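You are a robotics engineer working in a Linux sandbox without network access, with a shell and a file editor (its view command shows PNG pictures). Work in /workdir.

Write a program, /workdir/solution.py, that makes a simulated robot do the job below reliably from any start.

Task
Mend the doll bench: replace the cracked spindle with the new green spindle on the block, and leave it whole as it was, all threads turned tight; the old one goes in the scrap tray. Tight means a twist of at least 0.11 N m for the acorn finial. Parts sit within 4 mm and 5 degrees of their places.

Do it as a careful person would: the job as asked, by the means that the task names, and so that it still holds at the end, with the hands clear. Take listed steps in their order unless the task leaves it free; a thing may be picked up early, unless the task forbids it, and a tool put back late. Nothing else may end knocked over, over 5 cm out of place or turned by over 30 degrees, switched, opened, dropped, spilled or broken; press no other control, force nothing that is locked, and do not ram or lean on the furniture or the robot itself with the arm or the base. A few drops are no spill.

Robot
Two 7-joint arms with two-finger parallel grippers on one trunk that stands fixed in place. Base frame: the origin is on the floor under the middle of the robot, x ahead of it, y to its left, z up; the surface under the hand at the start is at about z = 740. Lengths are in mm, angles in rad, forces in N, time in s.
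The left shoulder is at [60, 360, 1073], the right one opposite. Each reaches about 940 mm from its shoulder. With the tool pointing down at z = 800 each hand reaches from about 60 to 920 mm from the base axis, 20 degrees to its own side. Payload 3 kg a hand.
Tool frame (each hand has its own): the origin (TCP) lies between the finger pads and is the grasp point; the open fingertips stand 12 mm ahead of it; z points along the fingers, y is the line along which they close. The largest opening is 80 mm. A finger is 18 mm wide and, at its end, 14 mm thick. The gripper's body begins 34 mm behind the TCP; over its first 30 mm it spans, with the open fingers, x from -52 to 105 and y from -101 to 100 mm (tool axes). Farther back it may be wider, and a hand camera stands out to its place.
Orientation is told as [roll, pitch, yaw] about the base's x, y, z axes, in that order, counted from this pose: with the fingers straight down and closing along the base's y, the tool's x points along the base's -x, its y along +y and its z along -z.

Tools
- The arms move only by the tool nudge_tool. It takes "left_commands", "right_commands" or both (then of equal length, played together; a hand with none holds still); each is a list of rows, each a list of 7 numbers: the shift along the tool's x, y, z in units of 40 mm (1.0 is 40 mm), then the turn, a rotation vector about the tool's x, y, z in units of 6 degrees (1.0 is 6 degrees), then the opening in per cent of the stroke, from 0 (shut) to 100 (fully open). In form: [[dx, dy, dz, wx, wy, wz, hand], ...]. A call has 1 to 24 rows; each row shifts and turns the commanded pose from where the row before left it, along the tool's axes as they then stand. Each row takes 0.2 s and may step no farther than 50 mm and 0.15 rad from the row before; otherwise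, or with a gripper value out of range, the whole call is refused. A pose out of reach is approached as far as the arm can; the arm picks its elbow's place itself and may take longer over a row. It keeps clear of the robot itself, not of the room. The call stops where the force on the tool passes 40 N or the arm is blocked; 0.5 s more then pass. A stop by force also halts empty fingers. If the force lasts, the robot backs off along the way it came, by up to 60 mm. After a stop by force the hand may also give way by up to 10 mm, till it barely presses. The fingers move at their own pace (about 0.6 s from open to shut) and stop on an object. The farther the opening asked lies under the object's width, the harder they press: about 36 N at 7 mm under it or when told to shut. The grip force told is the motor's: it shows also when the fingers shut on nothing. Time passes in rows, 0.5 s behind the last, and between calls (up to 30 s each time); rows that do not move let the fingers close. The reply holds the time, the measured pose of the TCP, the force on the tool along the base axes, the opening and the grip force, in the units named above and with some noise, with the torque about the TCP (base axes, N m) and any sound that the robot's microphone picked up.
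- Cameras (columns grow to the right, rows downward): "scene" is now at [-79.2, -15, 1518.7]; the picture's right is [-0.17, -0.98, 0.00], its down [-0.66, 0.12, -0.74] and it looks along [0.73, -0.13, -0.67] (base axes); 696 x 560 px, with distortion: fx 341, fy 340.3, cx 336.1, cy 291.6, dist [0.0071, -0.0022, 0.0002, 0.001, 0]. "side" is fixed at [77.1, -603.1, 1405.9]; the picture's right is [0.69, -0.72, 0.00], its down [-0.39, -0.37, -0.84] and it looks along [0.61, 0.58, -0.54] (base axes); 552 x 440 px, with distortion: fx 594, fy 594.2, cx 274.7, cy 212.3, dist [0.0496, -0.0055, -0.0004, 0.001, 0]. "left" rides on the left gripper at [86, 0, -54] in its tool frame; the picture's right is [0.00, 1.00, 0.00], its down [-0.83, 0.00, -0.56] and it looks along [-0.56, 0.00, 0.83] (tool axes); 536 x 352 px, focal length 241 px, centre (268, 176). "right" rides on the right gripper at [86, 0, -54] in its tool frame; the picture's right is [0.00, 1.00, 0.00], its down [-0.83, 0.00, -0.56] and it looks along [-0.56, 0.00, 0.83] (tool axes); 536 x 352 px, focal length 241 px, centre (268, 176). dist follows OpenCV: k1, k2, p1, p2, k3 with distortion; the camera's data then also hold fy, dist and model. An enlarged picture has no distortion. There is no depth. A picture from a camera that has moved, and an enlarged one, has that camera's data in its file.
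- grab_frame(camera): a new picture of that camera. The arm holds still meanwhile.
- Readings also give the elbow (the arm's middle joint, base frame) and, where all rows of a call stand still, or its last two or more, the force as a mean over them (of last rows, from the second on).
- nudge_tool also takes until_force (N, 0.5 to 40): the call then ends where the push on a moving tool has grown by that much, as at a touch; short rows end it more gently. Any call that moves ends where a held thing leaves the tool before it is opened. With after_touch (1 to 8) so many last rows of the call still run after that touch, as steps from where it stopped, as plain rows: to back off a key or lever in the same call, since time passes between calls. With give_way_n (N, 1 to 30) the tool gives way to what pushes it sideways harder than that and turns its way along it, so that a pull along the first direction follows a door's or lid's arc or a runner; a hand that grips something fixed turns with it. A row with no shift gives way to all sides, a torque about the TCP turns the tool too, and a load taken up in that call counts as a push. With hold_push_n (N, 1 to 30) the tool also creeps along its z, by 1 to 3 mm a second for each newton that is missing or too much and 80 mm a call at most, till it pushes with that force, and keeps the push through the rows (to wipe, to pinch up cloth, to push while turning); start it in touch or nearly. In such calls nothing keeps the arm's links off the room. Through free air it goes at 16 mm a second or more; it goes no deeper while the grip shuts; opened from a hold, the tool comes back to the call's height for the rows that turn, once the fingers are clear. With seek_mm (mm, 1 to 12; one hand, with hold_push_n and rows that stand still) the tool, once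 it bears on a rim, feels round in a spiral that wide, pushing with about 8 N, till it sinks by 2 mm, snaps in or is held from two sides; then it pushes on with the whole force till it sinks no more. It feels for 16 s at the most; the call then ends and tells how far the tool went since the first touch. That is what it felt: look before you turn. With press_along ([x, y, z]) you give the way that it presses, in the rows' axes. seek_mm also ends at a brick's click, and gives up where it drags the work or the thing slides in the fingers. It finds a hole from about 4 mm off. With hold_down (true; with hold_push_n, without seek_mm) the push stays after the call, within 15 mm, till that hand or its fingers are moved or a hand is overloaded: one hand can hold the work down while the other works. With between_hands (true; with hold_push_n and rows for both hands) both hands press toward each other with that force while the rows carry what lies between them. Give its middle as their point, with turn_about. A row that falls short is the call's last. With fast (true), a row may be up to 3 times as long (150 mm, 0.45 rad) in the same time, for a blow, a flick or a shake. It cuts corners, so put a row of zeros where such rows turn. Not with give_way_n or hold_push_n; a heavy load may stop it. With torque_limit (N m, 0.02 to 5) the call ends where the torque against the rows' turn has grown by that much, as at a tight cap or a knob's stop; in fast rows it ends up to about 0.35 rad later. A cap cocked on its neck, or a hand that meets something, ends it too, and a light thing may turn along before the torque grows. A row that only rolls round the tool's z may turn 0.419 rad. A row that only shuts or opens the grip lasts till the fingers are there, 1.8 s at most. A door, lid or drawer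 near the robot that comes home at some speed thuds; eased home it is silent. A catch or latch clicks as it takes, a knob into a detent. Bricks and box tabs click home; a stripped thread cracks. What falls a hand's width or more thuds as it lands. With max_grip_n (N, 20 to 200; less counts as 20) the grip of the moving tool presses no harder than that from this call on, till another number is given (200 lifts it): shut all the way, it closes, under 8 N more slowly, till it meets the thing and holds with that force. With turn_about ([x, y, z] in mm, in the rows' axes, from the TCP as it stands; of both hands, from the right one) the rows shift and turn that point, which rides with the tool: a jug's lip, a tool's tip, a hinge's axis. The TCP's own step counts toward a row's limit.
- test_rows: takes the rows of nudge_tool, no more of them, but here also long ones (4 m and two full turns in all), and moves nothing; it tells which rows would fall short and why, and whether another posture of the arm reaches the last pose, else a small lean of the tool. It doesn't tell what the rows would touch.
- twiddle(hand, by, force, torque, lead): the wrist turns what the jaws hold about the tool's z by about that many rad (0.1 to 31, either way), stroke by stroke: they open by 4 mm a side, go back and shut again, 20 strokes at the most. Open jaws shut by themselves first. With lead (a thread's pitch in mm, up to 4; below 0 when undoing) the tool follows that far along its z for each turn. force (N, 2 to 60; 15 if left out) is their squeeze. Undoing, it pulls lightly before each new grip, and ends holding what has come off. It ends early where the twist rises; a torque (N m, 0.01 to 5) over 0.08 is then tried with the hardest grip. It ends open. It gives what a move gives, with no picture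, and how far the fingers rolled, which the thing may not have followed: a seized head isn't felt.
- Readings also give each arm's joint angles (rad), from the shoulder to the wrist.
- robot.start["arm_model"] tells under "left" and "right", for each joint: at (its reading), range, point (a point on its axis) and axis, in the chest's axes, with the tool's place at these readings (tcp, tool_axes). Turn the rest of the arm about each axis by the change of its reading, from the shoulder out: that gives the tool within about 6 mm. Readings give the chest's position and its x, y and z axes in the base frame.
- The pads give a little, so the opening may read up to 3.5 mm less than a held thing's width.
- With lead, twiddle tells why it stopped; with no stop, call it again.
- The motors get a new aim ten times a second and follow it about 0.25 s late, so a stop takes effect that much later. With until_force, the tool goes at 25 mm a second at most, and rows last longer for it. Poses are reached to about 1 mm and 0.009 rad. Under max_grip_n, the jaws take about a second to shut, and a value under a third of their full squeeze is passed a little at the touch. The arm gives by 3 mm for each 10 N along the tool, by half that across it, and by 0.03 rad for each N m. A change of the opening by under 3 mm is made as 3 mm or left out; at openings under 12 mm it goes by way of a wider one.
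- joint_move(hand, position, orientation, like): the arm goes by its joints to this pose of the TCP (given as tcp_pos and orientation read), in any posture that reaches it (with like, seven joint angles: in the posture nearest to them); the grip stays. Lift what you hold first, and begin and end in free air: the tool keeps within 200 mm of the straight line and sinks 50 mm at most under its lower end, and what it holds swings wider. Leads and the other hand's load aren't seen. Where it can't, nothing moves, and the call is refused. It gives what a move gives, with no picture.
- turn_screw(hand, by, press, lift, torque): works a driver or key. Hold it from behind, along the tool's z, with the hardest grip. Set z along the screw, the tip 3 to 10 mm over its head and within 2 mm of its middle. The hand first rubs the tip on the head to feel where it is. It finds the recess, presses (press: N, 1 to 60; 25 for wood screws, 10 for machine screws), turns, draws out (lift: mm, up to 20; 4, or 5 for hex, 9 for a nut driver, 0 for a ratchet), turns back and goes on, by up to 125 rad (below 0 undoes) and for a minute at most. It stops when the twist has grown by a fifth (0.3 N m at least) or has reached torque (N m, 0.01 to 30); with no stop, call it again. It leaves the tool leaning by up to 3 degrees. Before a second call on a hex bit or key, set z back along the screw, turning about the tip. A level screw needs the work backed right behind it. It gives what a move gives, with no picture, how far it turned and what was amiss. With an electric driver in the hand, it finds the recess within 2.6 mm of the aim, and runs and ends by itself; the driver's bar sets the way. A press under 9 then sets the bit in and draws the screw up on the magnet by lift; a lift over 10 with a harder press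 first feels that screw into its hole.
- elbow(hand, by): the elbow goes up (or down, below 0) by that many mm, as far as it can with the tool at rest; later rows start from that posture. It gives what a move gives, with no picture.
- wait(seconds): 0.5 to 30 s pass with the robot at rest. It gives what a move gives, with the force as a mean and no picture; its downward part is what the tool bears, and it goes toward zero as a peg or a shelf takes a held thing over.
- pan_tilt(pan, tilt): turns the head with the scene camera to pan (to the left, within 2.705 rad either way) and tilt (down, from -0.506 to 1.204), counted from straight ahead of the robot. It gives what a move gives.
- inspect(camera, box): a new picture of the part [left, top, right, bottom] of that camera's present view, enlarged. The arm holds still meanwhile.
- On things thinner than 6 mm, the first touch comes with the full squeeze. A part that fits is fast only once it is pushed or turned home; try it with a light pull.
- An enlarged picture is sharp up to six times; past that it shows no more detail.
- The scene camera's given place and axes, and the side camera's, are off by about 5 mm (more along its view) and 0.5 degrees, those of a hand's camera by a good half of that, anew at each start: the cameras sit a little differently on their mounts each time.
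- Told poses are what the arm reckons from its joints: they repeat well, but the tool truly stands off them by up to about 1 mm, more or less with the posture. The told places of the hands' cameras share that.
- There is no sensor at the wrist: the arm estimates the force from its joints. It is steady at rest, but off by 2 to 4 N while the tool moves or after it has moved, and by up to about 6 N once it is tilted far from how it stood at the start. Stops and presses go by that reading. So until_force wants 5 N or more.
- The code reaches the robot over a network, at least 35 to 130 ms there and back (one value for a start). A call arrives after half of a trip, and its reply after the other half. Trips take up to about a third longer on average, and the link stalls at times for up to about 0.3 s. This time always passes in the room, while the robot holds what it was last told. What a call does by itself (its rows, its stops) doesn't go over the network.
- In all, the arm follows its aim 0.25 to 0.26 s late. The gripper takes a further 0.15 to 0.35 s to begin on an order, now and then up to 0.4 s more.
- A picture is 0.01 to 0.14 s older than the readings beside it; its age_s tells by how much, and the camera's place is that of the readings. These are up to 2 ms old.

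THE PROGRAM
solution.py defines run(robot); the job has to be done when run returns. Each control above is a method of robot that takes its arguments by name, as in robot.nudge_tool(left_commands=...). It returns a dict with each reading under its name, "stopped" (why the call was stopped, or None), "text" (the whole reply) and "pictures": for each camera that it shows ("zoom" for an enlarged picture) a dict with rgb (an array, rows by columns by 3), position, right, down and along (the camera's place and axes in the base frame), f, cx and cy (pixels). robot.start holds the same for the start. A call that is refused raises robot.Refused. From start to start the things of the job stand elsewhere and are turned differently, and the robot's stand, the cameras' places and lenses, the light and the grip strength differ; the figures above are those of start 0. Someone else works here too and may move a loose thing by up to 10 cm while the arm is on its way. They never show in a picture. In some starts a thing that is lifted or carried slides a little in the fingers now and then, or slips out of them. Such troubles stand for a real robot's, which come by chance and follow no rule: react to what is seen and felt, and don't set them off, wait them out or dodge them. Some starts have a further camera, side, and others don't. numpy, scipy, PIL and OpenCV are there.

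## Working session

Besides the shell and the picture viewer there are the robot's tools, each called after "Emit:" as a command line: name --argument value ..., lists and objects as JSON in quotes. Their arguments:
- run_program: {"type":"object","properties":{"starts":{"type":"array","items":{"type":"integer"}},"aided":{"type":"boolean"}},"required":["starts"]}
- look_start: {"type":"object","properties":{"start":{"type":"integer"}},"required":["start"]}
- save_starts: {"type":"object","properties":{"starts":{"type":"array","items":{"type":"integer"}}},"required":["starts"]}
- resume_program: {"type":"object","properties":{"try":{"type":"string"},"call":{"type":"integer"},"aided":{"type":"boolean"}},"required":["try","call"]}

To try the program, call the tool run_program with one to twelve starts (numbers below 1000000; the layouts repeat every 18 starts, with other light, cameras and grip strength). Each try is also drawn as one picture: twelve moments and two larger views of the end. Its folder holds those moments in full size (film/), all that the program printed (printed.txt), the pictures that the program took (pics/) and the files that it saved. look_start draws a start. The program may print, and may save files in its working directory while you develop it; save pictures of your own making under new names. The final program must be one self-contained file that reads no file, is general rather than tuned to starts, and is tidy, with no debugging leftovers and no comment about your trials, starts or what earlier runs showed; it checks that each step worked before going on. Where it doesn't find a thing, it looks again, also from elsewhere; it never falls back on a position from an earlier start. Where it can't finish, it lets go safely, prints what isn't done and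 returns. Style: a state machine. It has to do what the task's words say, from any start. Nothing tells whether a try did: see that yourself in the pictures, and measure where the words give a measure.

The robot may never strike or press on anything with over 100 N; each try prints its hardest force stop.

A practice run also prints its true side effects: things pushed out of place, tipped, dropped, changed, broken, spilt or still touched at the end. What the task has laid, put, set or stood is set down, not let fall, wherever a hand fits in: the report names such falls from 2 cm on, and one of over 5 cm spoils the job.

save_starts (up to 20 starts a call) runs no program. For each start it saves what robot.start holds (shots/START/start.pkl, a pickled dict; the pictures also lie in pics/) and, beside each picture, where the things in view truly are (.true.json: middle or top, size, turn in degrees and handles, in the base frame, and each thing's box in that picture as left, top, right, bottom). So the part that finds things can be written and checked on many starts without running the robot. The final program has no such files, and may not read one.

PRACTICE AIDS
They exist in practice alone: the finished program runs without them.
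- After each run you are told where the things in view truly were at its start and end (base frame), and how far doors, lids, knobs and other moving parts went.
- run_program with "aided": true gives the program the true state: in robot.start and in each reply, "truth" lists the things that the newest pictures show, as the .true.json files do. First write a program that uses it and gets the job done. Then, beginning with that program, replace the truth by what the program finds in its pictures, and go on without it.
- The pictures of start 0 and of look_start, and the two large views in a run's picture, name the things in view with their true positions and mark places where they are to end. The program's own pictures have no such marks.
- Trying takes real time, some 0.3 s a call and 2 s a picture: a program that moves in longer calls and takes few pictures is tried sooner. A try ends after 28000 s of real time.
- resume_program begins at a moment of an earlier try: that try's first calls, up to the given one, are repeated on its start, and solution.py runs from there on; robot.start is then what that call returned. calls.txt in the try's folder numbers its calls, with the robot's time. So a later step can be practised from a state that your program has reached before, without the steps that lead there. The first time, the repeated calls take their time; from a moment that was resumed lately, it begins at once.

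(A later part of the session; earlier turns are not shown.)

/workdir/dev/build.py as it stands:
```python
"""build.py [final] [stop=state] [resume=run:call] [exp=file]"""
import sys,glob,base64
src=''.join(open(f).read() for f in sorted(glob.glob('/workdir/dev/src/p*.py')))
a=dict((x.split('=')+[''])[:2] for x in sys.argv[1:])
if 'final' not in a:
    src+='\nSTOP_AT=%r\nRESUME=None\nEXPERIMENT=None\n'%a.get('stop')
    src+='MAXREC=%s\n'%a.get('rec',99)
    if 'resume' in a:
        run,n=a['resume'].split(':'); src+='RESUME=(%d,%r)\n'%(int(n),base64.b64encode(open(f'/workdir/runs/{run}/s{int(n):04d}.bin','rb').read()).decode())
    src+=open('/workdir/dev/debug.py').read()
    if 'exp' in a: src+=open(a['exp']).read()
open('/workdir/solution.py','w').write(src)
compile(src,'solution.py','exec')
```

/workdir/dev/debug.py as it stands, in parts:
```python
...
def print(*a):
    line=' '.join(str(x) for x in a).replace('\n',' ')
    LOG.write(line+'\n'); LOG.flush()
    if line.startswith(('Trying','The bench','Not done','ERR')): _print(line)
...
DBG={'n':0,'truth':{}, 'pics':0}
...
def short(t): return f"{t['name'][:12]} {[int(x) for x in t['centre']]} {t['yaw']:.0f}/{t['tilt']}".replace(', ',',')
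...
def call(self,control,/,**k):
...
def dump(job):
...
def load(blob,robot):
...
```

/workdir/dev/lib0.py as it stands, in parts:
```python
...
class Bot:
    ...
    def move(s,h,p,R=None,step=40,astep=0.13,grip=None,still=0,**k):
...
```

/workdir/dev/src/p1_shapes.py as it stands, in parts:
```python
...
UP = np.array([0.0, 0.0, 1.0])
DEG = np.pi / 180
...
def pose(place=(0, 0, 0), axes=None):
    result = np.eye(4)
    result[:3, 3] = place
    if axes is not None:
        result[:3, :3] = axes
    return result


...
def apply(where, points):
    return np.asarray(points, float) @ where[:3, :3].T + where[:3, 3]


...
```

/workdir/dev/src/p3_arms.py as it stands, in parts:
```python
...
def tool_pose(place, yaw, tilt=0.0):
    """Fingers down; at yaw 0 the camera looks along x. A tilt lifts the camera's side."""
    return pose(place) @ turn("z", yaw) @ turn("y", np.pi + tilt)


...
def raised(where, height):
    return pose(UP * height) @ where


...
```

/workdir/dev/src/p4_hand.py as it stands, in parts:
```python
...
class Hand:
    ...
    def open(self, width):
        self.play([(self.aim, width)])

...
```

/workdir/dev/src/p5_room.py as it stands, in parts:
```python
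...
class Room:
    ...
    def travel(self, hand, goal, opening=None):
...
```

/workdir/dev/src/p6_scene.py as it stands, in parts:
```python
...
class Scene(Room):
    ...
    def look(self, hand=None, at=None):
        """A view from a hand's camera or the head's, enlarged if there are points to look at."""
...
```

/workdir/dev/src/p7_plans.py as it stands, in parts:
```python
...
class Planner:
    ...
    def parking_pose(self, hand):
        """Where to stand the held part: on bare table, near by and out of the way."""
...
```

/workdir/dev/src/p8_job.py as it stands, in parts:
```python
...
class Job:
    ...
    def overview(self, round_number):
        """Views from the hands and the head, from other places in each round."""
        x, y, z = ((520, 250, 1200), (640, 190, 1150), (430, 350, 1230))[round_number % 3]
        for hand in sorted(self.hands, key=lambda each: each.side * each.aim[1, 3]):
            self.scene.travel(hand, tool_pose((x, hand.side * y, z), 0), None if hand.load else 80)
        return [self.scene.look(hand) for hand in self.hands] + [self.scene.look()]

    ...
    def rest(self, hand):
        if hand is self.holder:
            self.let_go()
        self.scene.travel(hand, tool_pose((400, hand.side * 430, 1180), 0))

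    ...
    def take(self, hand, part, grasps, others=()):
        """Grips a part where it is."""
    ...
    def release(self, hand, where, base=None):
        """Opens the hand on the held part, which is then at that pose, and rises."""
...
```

```bash
cd /workdir; cat > dev/raw.py <<'EOF'
import pickle,cv2,sys,numpy as np
ims=[]
for n in sys.argv[2:]:
    r=pickle.load(open(f'/workdir/runs/{sys.argv[1]}/v{int(n):04d}.pkl','rb')); im=cv2.imdecode(r['picture']['rgb'],1)[...,::-1]
    print(im.shape,round(r['picture']['f']))
    s=min(600/im.shape[1],500/im.shape[0]); im=cv2.resize(im,None,fx=s,fy=s); c=np.zeros((500,600,3),np.uint8); c[:im.shape[0],:im.shape[1]]=im; ims.append(c)
while len(ims)%2: ims.append(ims[0]*0)
cv2.imwrite('/workdir/pics/a.png',np.vstack([np.hstack(ims[i:i+2]) for i in range(0,len(ims),2)]))
EOF
python3 dev/raw.py 043_start1016 265 266
```

```text
(352, 536, 3) 578
(352, 536, 3) 578
```

View /workdir/pics/a.png

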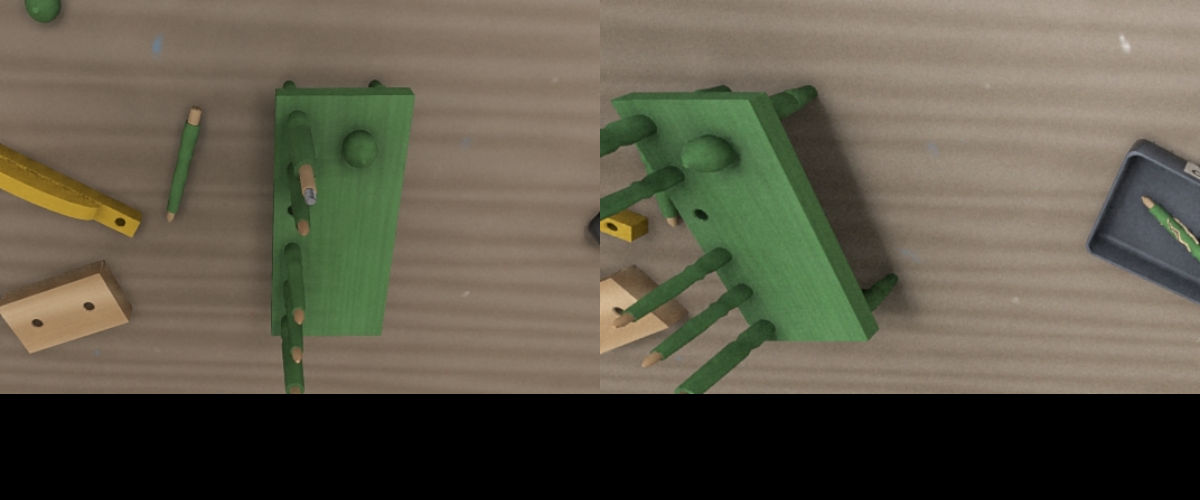

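```bash
cd /workdir; cat > dev/x5.py <<'EOF'

def tr(job,key):
    job.scene.look(job.worker); job.scene.look()
    print('TRUTH',[short(t) for t in DBG['last'] if key in t['name'] and 'centre' in t])
    return [t for t in DBG['last'] if key in t['name'] and 'centre' in t]
def EXPERIMENT(job):
    sc=job.scene; h=job.worker
    job.rest(job.holder)
    fs=list(sc.finials)
    for lean,z in ((60,26),(70,34),(85,50),(60,120),(30,150),(0,200)):
        f=fs[0]
        job.take(h,f,[tool_pose(UP*18,y*DEG,-28*DEG) for y in range(0,360,15)])
        h.move(raised(h.aim,60)); g=h.grip; h.grip=np.linalg.inv(tool_pose(UP*z,0,lean*DEG)); where=job.plan.parking_pose(h)
        sc.travel(h,raised(where@np.linalg.inv(h.grip),1)); job.release(h,where); h.call('wait',seconds=2); print('no',lean+28,z,where[:3,3])
        t=min(tr(job,'acorn'),key=lambda t:np.linalg.norm(where[:3,3]-t['centre']))
        f.pose=pose((*t['centre'][:2],740))
        if t['tilt']>10: fs.pop(0)
        if not fs: break
    job.overview(0)
    for f in sc.finials:
        box=apply(f.pose,list(itertools.product((-150,150),(-150,150),(0,100))))
        sc.look(h,box); sc.look(job.holder,box)
    open(f"s{DBG['n']:04d}.bin",'wb').write(dump(job))
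EOF
python3 dev/build.py resume=041_start1016:175 exp=dev/x5.py
```

```text
(no output)
```

Emit:
resume_program --try "runs/041_start1016" --call 175 --aided true

```text
start 1016: the program ran to its end; ended at 403 s after 17 calls; force stops 0; side effects: doll finial1 is still touched; picture: runs/044_start1016/film.png
truly, at the start (base frame, mm): doll bench seat middle [737.0, -203.0, 841.0], turned -99.0 degrees; green spindle middle [777.0, -157.0, 857.0], turned -99.0 degrees; green spindle middle [772.0, -191.0, 857.0], turned -99.0 degrees; green spindle middle [789.0, -402.0, 806.0], turned -69.0 degrees; green spindle middle [762.0, -258.0, 857.0], turned -99.0 degrees; spindle rail middle [769.0, -207.0, 907.0], turned -99.0 degrees; yellow crest board middle [769.0, -207.0, 933.0], turned -99.0 degrees; acorn finial middle [782.0, -120.0, 946.0], turned -99.0 degrees; acorn finial middle [756.0, -294.0, 946.0], turned -99.0 degrees; cracked spindle middle [767.0, -224.0, 857.0], turned -99.0 degrees; doll scrap top [707.0, 141.0, 744.0], turned -121.0 degrees
truly, at the end (base frame, mm): doll bench seat middle [678.0, -185.0, 841.0], turned -180.0 degrees; green spindle middle [729.0, -217.0, 857.0], turned -180.0 degrees; green spindle middle [695.0, -218.0, 857.0], turned -180.0 degrees; green spindle middle [789.0, -402.0, 806.0], turned -69.0 degrees; green spindle middle [627.0, -218.0, 857.0], turned -180.0 degrees; spindle rail middle [780.0, -559.0, 746.0], turned 180.0 degrees; yellow crest board middle [660.0, -440.0, 760.0], turned -120.0 degrees; acorn finial middle [599.0, -320.0, 815.0], turned -143.0 degrees; cracked spindle middle [719.0, 134.0, 750.0], turned -54.0 degrees; doll scrap top [712.0, 144.0, 744.0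], turned -121.0 degrees; block middle [799.0, -428.0, 752.0], turned -69.0 degrees
truly, parts that move: kit box inner wall turns from 90 (shut) to 0 (open) degrees: -0 at the start, -0 to -0 on the way, -0 at the end
ERR Traceback (most recent call last):   File "solution.py", line 2087, in run     if EXPERIMENT: EXPERIMENT(job)                    ~~~~~~~~~~^^^^^   File "solution.py", line 2104, in EXPERIMENT     h.move(raised(h.aim,60)); g=h.grip; h.grip=np.linalg.inv(tool_pose(UP*z,0,lean*DEG)); where=job.plan.parking_pose(h)                                                                                                 ~~~~~~~~~~~~~~~~~~~~~^^^   File "solution.py", line 1186, in parking_pose     raise Setback(f"there is no place to put down the {part.name}") <run_path>.Setback: there is no place to put down the finial
```

```bash
cd /workdir; grep -E '^(TRUTH|droop|no)' runs/044_start1016/log.txt; tail -3 runs/044_start1016/log.txt | cut -c1-100
```

```text
no 88 26 [ 580. -440.  740.]
TRUTH ['acorn finial [577,-434,751] -35/110']
  191 nudge r t401 n2 [600.2,-319.3,758.4] e[0.6,0.4,0.4] y45.2 t-28.0 F[-2.5,-1.2,-1.0] Tz0.14 w22.
  192 nudge r t403 n5 [599.8,-319.4,817.9] e[0.2,0.3,-0.1] y45.2 t-28.0 F[-1.3,-0.3,-1.5] Tz-0.05 w2
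ERR Traceback (most recent call last):   File "solution.py", line 2087, in run     if EXPERIMENT: EX
```

```bash
cd /workdir && ls dev dev/src && wc -l dev/src/* && cat dev/src/p1_shapes.py dev/src/p2_vision.py
```

```text
dev:
build.py
debug.py
e1.py
e10.py
e11.py
e2.py
e3.py
e4.py
e5.py
e6.py
e7.py
e8.py
e9.py
lg.sh
lib0.py
mont.py
off.py
parktest.py
raw.py
rect.py
show.py
src
src_bak_0550
src_v1
sub.py
sum.sh
t1.py
t2.py
t3.py
t4.py
t5.py
t6.py
vt.py
x1.py
x2.py
x3.py
x4.py
x5.py

dev/src:
p1_shapes.py
p2_vision.py
p3_arms.py
p4_hand.py
p5_room.py
p6_scene.py
p7_plans.py
p8_job.py
  145 dev/src/p1_shapes.py
  310 dev/src/p2_vision.py
  120 dev/src/p3_arms.py
  124 dev/src/p4_hand.py
  160 dev/src/p5_room.py
  144 dev/src/p6_scene.py
  231 dev/src/p7_plans.py
  689 dev/src/p8_job.py
 1923 total
"""Mend the doll bench: swap its cracked spindle for the new one and build it up again.

One hand, the worker, handles all parts. The other, the holder, presses the seat onto the
table wherever the worker pulls or twists. Things are found by fitting their outlines to
pictures, and moves are checked against a model of the arms and of what is on the table.
Lengths are in mm, angles in rad, forces in N; a pose is a 4 x 4 matrix in the base frame.
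"""
import enum
import itertools
from collections import namedtuple

import cv2
import numpy as np
from scipy import ndimage
from scipy.spatial.transform import Rotation

TABLE_Z = 740.0
UP = np.array([0.0, 0.0, 1.0])
DEG = np.pi / 180


# ------------------------------------------------------------------------------ geometry

def pose(place=(0, 0, 0), axes=None):
    result = np.eye(4)
    result[:3, 3] = place
    if axes is not None:
        result[:3, :3] = axes
    return result


def turn(axis, angle):
    return pose(axes=Rotation.from_euler(axis, angle).as_matrix())


def nudged(twist):
    """The pose that shifts by twist[:3] and turns by the rotation vector twist[3:]."""
    return pose(twist[:3], Rotation.from_rotvec(twist[3:]).as_matrix())


def apply(where, points):
    return np.asarray(points, float) @ where[:3, :3].T + where[:3, 3]


def heading(vector):
    return float(np.arctan2(vector[1], vector[0]))


def level(angle):
    return np.array([np.cos(angle), np.sin(angle), 0.0])


def wrapped(angle):
    return (angle + np.pi) % (2 * np.pi) - np.pi


def gap(a, b):
    """How far apart two poses are, and the angle between them."""
    between = np.linalg.inv(a) @ b
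    return np.linalg.norm(between[:3, 3]), Rotation.from_matrix(between[:3, :3]).magnitude()


# -------------------------------------------------------------------------------- shapes
# A shape is a list of convex solids. Its origin is the middle of its foot, z points up and
# x runs along it. The bench's origin is under the middle of its back; its seat is at -y.

GREEN, YELLOW, GREY, PALE, PLAIN, HIDDEN = range(1, 7)
Solid = namedtuple("Solid", "corners colour")


def block(xs, ys, zs, colour):
    return Solid(np.array(list(itertools.product(xs, ys, zs)), float), colour)


def lathe(profile, colour, x=0.0, y=0.0):
    """A turned piece from its (height, radius) pairs."""
    ring = np.array([level(a) for a in np.arange(16) * np.pi / 8]) * 1.01
    return Solid(np.vstack([ring * radius + (x, y, z) for z, radius in profile]), colour)


def placed(shape, where):
    return [Solid(apply(where, solid.corners), solid.colour) for solid in shape]


SEAT_Z = 75.0
POST_XS = (-88.0, 88.0)
SPINDLE_XS = (-51.0, -17.0, 17.0, 51.0)
SPINDLE_Z, RAIL_Z, CREST_Z, ACORN_Z = 63.0, 161.0, 173.0, 191.0
TENON_TOP, STUD_TOP = 189.0, 201.0      # of the posts
SPINDLE_LENGTH = 108.0
SPINDLE_GRIP_Z = 76.0                   # the palm is just clear of the spindle's tip
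THREAD_TURNS = 6.0
THREAD_PITCH = 1.0

FRAME = [block((-105, 105), (-80, 15), (57, SEAT_Z), GREEN)]
for post_x in POST_XS:
    FRAME += [lathe([(SEAT_Z, 6.8), (96, 8), (101.5, 6.3)], GREEN, post_x),
              lathe([(101.5, 6.3), (108.5, 8), (RAIL_Z - 0.1, 7.1)], GREEN, post_x),
              lathe([(RAIL_Z, 4), (CREST_Z - 0.1, 4)], PLAIN, post_x),
              lathe([(CREST_Z, 4), (TENON_TOP, 4)], PLAIN, post_x),
              lathe([(TENON_TOP, 3), (200, 3), (STUD_TOP, 2)], PLAIN, post_x)]
    FRAME += [lathe([(0, 9), (57, 11)], HIDDEN, post_x, y) for y in (0, -66)]

SPINDLE = [lathe([(0, 4.2), (11.9, 4.4)], PLAIN),
           lathe([(12, 6.2), (29, 6.7), (36, 5.4)], GREEN),
           lathe([(36, 5.4), (40.5, 6.4), (45, 5.4)], GREEN),
           lathe([(45, 5.4), (63, 5.8), (97, 4.6)], GREEN),
           lathe([(97, 3.2), (103, 3.2), (SPINDLE_LENGTH, 0.8)], PLAIN)]
RAIL = [block((-103, 103), (-11, 11), (0, 12), GREEN)]
CREST = [block((-103, 103), (-9, 9), (0, 18), YELLOW),
         Solid(np.array([(66 * np.cos(a), y, 18 + 22 * np.sin(a))
                         for a in np.linspace(0, np.pi, 17) for y in (-7.2, 7.2)]), YELLOW)]
ACORN = [lathe([(0, 8.3), (4, 11.3), (14.5, 12), (21.5, 9.5), (27, 4.3), (30.6, 2)], GREEN)]
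TRAY = [Solid(np.array([(x * (72 + 8 * np.cos(a)), y * (47 + 8 * np.sin(a)), z)
                        for x, y, z in itertools.product((-1, 1), (-1, 1), (0, 32))
                        for a in (0, np.pi / 4, np.pi / 2)]), GREY)]
TRAY_SIZE = np.array([80, 55])      # half its length and width
TRAY_FLOOR = 4.0
STAND = [block((-27, 83), (-30, 30), (0, 24), PALE)]     # its origin is under the new spindle
IN_STAND = pose((0, 0, 12))


def bounds(shape):
    """The low and high corners of a box round each solid."""
    return np.array([[solid.corners.min(0), solid.corners.max(0)] for solid in shape])


def skin(shape):
    """Points spread along the edges of those boxes."""
    points = []
    for low, high in bounds(shape):
        counts = np.ceil((high - low) / 15).astype(int) + 1
        cells = np.indices(counts).reshape(3, -1).T
        on_edge = ((cells == 0) | (cells == counts - 1)).sum(1) >= 2
        points.append(low + (high - low) * cells[on_edge] / (counts - 1))
    points = np.vstack(points)
    return points[np.unique(np.rint(points / 9), axis=0, return_index=True)[1]]


def finger_solids(width):
    """The two fingers at this opening, in the tool frame and a little too large."""
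    sections = [(13, 10, -0.5, 15.5), (-7, 10.5, -0.5, 17), (-40, 13, 5, 32)]
    return [Solid(np.array([(sx * x, side * (width / 2 + y), z) for z, x, *ys in pair
                            for y in ys for sx in (-1, 1)], float), HIDDEN)
            for side in (-1, 1) for pair in (sections[:2], sections[1:])]


# -------------------------------------------------------------------------------- vision

Fit = namedtuple("Fit", "pose support count")
ON_TABLE = (60, 60, 0, 0, 0, 0.8)       # how far a fit may shift and turn, in the shape's axes
ROUND_ON_TABLE = (60, 60, 0, 0, 0, 0)
CAMERA_PLAY = (3, 3, 4, 0.006, 0.006, 0.006)
WORKTOP = block((480, 900), (-550, 450), (TABLE_Z - 1, TABLE_Z), PLAIN)
BALL_CORNERS = np.array([c for c in itertools.product((-1, 0, 1), repeat=3) if any(c)], float)
BALL_CORNERS *= 1.15 / np.linalg.norm(BALL_CORNERS, axis=1, keepdims=True)


def ramp(value, low, high):
    return np.clip((value - low) / (high - low), 0, 1).astype(np.float32)


def sample(image, pixels):
    """The image's values at these (x, y) places, 0 outside it."""
    return ndimage.map_coordinates(image, [pixels[..., 1], pixels[..., 0]], order=1)


def told_pose(picture):
    axes = np.column_stack([picture[key] for key in ("right", "down", "along")])
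    return pose(picture["position"], axes)


class Camera:
    """A camera, with what is known of how it sits differently from the way it is told."""

    def __init__(self, name, picture, carrier=np.eye(4)):
        self.name = name
        self.mount = np.linalg.inv(carrier) @ told_pose(picture)
        self.focal, self.centre = picture["f"], np.array([picture["cx"], picture["cy"]])
        self.size = np.array(picture["rgb"].shape[1::-1])
        self.error = np.zeros(6)

    def box(self, points, carrier=np.eye(4)):
        """The part of the picture that shows these points."""
        local = apply(np.linalg.inv(carrier @ self.mount), points)
        pixels = np.clip(local[:, :2] / local[:, 2:] * self.focal + self.centre, 0, self.size - 1)
        return [int(x) for x in (*pixels.min(0), *pixels.max(0))]


class View:
    """A picture, sorted by colours, with the depth at which the robot's own parts cover it."""

    def __init__(self, camera, picture, fingers, balls):
        self.camera = camera
        self.told = told_pose(picture)
        self.focal = picture["f"]
        self.centre = np.array([picture["cx"], picture["cy"]]) - 0.5
        rgb = picture["rgb"].astype(np.float32)
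        self.size = np.array(rgb.shape[1::-1])
        self.cover = np.where(self.draw(fingers)[0] > 0, 0, np.inf)
        for middle, radius in balls:
            depth = apply(np.linalg.inv(self.pose), middle)[2] - radius
            inside = self.draw([Solid(middle + radius * BALL_CORNERS, HIDDEN)])[0] > 0
            self.cover[inside] = np.minimum(self.cover[inside], depth)
        self.cover = ndimage.minimum_filter(self.cover, 5)
        self.masked = self.cover < np.inf

        r, g, b = cv2.split(cv2.GaussianBlur(rgb, (0, 0), 0.6))
        self.tint = {GREEN: g - r, YELLOW: (r + g) / 2 - b, GREY: b - r, PALE: r - b}
        r, g, b = np.log(r + 8), np.log(g + 8), np.log(b + 8)
        green = ramp(g - np.maximum(r, b), 0.1, 0.26)
        yellow = np.minimum(ramp(np.minimum(r, g) - b, 0.6, 0.9), ramp(r - g, -0.15, -0.05))
        warmth = cv2.GaussianBlur(r - b, (0, 0), 1.0)
        dull = (green + yellow < 0.3) & ~self.masked
        table = dull & (self.draw([WORKTOP])[0] > 0)
        table |= np.sum(table) < 500
        warmth -= np.percentile(warmth[table], 70, method="nearest")
        light = g - np.median(g[table & (abs(warmth) < 0.06)])
        grey = ramp(-warmth, 0.1, 0.26) * ramp(-light, -0.25, -0.05) * (1 - green)
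        pale = ramp(warmth, 0.05, 0.17) * (1 - green) * (1 - yellow)
        self.match = {GREEN: green, YELLOW: yellow, GREY: grey, PALE: pale}
        self.wood = dull & (abs(warmth) + 0.2 * np.maximum(light, 0) < 0.13)

    @property
    def pose(self):
        return self.told @ nudged(self.camera.error)

    def pixels(self, local):
        return local[..., :2] / np.maximum(local[..., 2:], 1.0) * self.focal + self.centre

    def project(self, points):
        return self.pixels(apply(np.linalg.inv(self.pose), points))

    def lookup(self, image, pixels, outside):
        x, y = np.moveaxis(np.rint(pixels).astype(int), -1, 0)
        inside = (x >= 0) & (y >= 0) & (x < self.size[0]) & (y < self.size[1])
        return np.where(inside, image[y * inside, x * inside], outside)

    def draw(self, solids):
        """An image of the solids' colours, the highest on top, and their rims in camera axes."""
        inverse = np.linalg.inv(self.pose)
        labels = np.zeros(self.size[::-1], np.uint8)
        rims = [None] * len(solids)
        for i in np.argsort([solid.corners[:, 2].max() for solid in solids], kind="stable"):
            local = apply(inverse, solids[i].corners)
            ahead, behind = local[local[:, 2] >= 10], local[local[:, 2] < 10]
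            if len(ahead) < 3:
                continue
            share = (ahead[:, None, 2:] - 10) / (ahead[:, None, 2:] - behind[:, 2:])
            cuts = ahead[:, None] + share * (behind - ahead[:, None])
            local = np.vstack([ahead, cuts.reshape(-1, 3)])
            pixels = self.pixels(local).astype(np.float32)
            hull = cv2.convexHull(pixels, returnPoints=False)[:, 0]
            cv2.fillConvexPoly(labels, np.rint(pixels[hull] * 8).astype(np.int32),
                               solids[i].colour, shift=3)
            rims[i] = local[hull]
        return labels, rims

    def taken_by(self, solids):
        """The pixels on or next to these solids."""
        return ndimage.maximum_filter(self.draw(solids)[0], 5) > 0

    def outline(self, solids, others):
        """Points on the colour edges that the solids should show, with normals and colours."""
        labels, rims = self.draw(solids + others)
        shown = [(rim, solid.colour) for rim, solid in zip(rims, solids)
                 if rim is not None and solid.colour != HIDDEN]
        if not shown:
            return np.zeros((0, 3)), np.zeros((0, 2)), np.zeros(0, int)
        starts = np.vstack([rim for rim, _ in shown])
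        ends = np.vstack([np.roll(rim, -1, 0) for rim, _ in shown])
        colours = np.concatenate([np.full(len(rim), colour) for rim, colour in shown])
        steps = self.pixels(ends) - self.pixels(starts)
        lengths = np.linalg.norm(steps, axis=1) + 1e-9
        total = np.cumsum(lengths)
        along = np.arange(0.5, total[-1], np.clip(total[-1] / 400, 1.5, 4))
        edge = np.searchsorted(total, along)
        share = (1 - (total[edge] - along) / lengths[edge])[:, None]
        near, far = (1 - share) / starts[edge, 2:], share / ends[edge, 2:]
        points = (starts[edge] * near + ends[edge] * far) / (near + far)
        normals = steps[edge, ::-1] * (1, -1) / lengths[edge, None]
        colours = colours[edge]
        pixels = self.pixels(points)
        inner = self.lookup(labels, pixels - 1.2 * normals, HIDDEN)
        outer = self.lookup(labels, pixels + 2.2 * normals, HIDDEN)
        plain = colours == PLAIN
        keep = (inner == colours) & (outer != colours) & (outer != HIDDEN)
        keep &= ~plain | (outer == GREEN) | (outer == YELLOW)
        keep &= points[:, 2] < self.lookup(self.cover, pixels, 0)
        normals[plain] *= -1
        return points[keep], normals[keep], np.where(plain, outer, colours)[keep]

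    def edges(self, pixels, normals, colours, reach):
        """How far along each normal the picture's edge lies, and how clear it is (0 to 1)."""
        offsets = np.arange(-reach - 3, reach + 3.1, 0.5)
        lines = pixels[:, None] + normals[:, None] * offsets[:, None]
        match, tint = np.zeros((2,) + lines.shape[:2])
        for colour in np.unique(colours):
            rows = colours == colour
            match[rows] = sample(self.match[colour], lines[rows])
            tint[rows] = sample(self.tint[colour], lines[rows])
        smooth = ndimage.uniform_filter1d(match, 3, axis=1)
        drop = smooth[:, 3:-9] - smooth[:, 9:-3]
        best = np.argmax(drop * (1 - 0.4 * abs(offsets[6:-6]) / reach), axis=1)
        rows = np.arange(len(best))
        window = best[:, None] + np.arange(2, 11)
        slope = np.maximum(-np.gradient(tint, axis=1)[rows[:, None], window], 1e-6) ** 2
        return (slope * offsets[window]).sum(1) / slope.sum(1), ramp(drop[rows, best], 0.2, 0.6)


def fit(shape, start, views, play, others=(), reach=12, calibrate=()):
    """Moves the shape, and the cameras to calibrate, till its outline lies on the pictures'."""
    play = np.concatenate([play] + [CAMERA_PLAY] * len(calibrate)) + 1e-9
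    state = np.concatenate([np.zeros(6)] + [camera.error for camera in calibrate])
    reaches = [r for r in (30, 20, 12, 8, 5) if r <= reach] + [3, 3, 3]
    for reach in reaches:
        where = start @ nudged(state[:6])
        slopes, misses, weights = [], [], []
        for view in views:
            points, normals, colours = view.outline(placed(shape, where), list(others))
            miss, weight = view.edges(view.pixels(points), normals, colours, reach)
            pull = np.column_stack([normals, -(normals * points[:, :2]).sum(1) / points[:, 2]])
            pull *= view.focal / points[:, 2:]
            to_shape = np.linalg.inv(where) @ view.pose
            own_pull = pull @ to_shape[:3, :3].T
            slope = np.zeros((len(points), len(state)))
            slope[:, :6] = np.hstack([own_pull, np.cross(apply(to_shape, points), own_pull)])
            if view.camera in calibrate:
                first = 6 + 6 * calibrate.index(view.camera)
                slope[:, first:first + 6] = -np.hstack([pull, np.cross(points, pull)])
            slopes.append(slope)
            misses.append(miss)
            weights.append(weight)
        slope, miss, weight = np.vstack(slopes) * play, np.hstack(misses), np.hstack(weights)
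        left = miss
        for scale in (0.6, 0.4, 0.25, 0.2):
            weighed = slope.T * weight / (1 + (left / (scale * reach)) ** 2) / 2
            step = np.linalg.solve(weighed @ slope + np.eye(len(state)), weighed @ miss - state / play)
            left = miss - slope @ step
        state += step * play
        for i, camera in enumerate(calibrate):
            camera.error = state[6 + 6 * i:12 + 6 * i].copy()
    agree = weight * (abs(left) < 1.5)
    leverage = np.column_stack([np.ones(len(left)), abs(slope[:, :6][:, play[:6] > 10])])
    support = np.min(agree @ leverage / (leverage.sum(0) + 1e-9))
    return Fit(start @ nudged(state[:6]), float(support), len(left))


def candidates(shape, rest, views, spots, others, count):
    """The likeliest poses of a shape that rests like this over one of these table spots."""
    solids = [solid for solid in placed(shape, rest) if solid.colour < PLAIN]
    random = np.random.default_rng(0)
    core, colours = [], []
    for solid in solids:
        number = int(np.clip(np.ptp(solid.corners, axis=0).max() / 8, 2, 20))
        core.append(random.dirichlet(np.full(len(solid.corners), 2 / len(solid.corners)), number)
                    @ solid.corners)
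        colours += [solid.colour] * number
    core, colours = np.vstack(core), np.array(colours)
    corners = np.vstack([solid.corners for solid in solids])
    low, high = corners.min(0) - 16, corners.max(0) + 16
    shares = [(x, y, 0.5) for x in np.linspace(0, 1, 5) for y in np.linspace(0, 1, 5)
              if {x, y} & {0, 1}]
    halo = low + np.array(shares) * (high - low)
    anchor = core[np.argmin(np.linalg.norm(core[:, :2], axis=1))]

    maps = []
    for view in views:
        unseen = view.taken_by(others) | view.masked
        match = {c: ndimage.maximum_filter(view.match[c], 3) for c in set(colours)}
        match[0] = np.maximum.reduce(list(match.values()))
        maps.append({c: np.where(unseen, np.nan, image) for c, image in match.items()})

    def shows(points, colour):
        values = np.array([view.lookup(match[colour], view.project(points), np.nan)
                           for view, match in zip(views, maps)])
        axes = (0,) + tuple(range(2, values.ndim))
        return np.nansum(values, axes) / (np.isfinite(values).sum(axes) + 0.1 * values[0, 0].size)

    spots = np.column_stack([spots, np.full(len(spots), TABLE_Z)])
    spots = spots[shows(spots + anchor * UP, 0) > 0.45]
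    if not len(spots):
        return []
    size = np.ptp(corners[:, :2], axis=0).max()
    yaws = np.arange(0, 360, 6 if size > 50 else 360) * DEG
    scores = np.zeros((len(spots), len(yaws)))
    for k, yaw in enumerate(yaws):
        for colour in set(colours):
            points = apply(turn("z", yaw), core[colours == colour])
            scores[:, k] += shows(spots[:, None] + points, colour) / len(set(colours))
        scores[:, k] -= 0.7 * shows(spots[:, None] + apply(turn("z", yaw), halo), 0)
    found = []
    while len(found) < count and scores.max() > 0.2:
        i, k = np.unravel_index(scores.argmax(), scores.shape)
        found.append(pose(spots[i]) @ turn("z", yaws[k]) @ rest)
        close = np.linalg.norm(spots - spots[i], axis=1) < 25
        scores[np.ix_(close, abs(wrapped(yaws - yaws[k])) < 0.5)] = 0
    return found


def find(shape, rests, views, spots, others=(), count=4):
    """The best fit of a shape that rests on the table in one of the given ways."""
    best = Fit(None, 0.0, 0)
    for rest in rests:
        resting = placed(shape, rest)
        for guess in candidates(shape, rest, views, spots, list(others), count):
            result = fit(resting, guess @ np.linalg.inv(rest), views, ON_TABLE, others, reach=8)
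            if result.count >= 15 and result.support > best.support:
                best = result._replace(pose=result.pose @ rest)
    return best


class TableMap:
    """Where the table is bare, and how far any point is from the unknown things on it."""

    CELL = 10.0
    CORNER = np.array([250.0, -850.0, TABLE_Z])
    SHAPE = (100, 170, 40)
    STEEPEST, TALLEST = 2.7, 280.0      # of what is taken to rise behind the bare table

    def __init__(self, views, known):
        cells = np.stack([*np.indices(self.SHAPE[:2]), np.zeros(self.SHAPE[:2])], -1)
        cells = cells * self.CELL + self.CORNER
        seen, bare, covered = np.zeros((3,) + self.SHAPE[:2])
        for view in views:
            pixels = view.project(cells)
            taken = view.taken_by(known)
            open_to_view = view.lookup(~taken & ~view.masked, pixels, False)
            seen += open_to_view
            bare += open_to_view & view.lookup(view.wood, pixels, False)
            covered += view.lookup(taken, pixels, False)
        top = np.where(seen > 0, bare > 0.4 * seen, covered > 0)
        blobs, count = ndimage.label(~top)
        top |= (np.bincount(blobs.ravel(), minlength=count + 1) < 10)[blobs]
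        blobs, _ = ndimage.label(ndimage.binary_opening(top, np.ones((3, 3))))
        self.top = blobs == 1 + np.bincount(blobs.ravel(), minlength=2)[1:].argmax()
        self.spots = cells[self.top][:, :2]
        self.shore = ndimage.distance_transform_edt(self.top) * self.CELL

        rows = np.arange(self.SHAPE[0])[:, None]
        front = np.median(self.top.argmax(0)[self.top.any(0)])
        last_bare = np.maximum.accumulate(np.where(self.top, rows, front + 3), axis=0)
        self.heights = np.clip((rows - last_bare) * self.CELL * self.STEEPEST, 0, self.TALLEST)
        empty = np.arange(self.SHAPE[2]) * self.CELL >= self.heights[..., None]
        self.distances = (ndimage.distance_transform_edt(empty) - 0.5) * self.CELL

    def index(self, points):
        return np.moveaxis((np.asarray(points) - self.CORNER) / self.CELL, -1, 0)

    def inland(self, points):
        """How far these points lie within the bare table."""
        return ndimage.map_coordinates(self.shore, self.index(points)[:2], order=1)

    def distance(self, points):
        return ndimage.map_coordinates(self.distances, self.index(points), order=1, mode="nearest")
```

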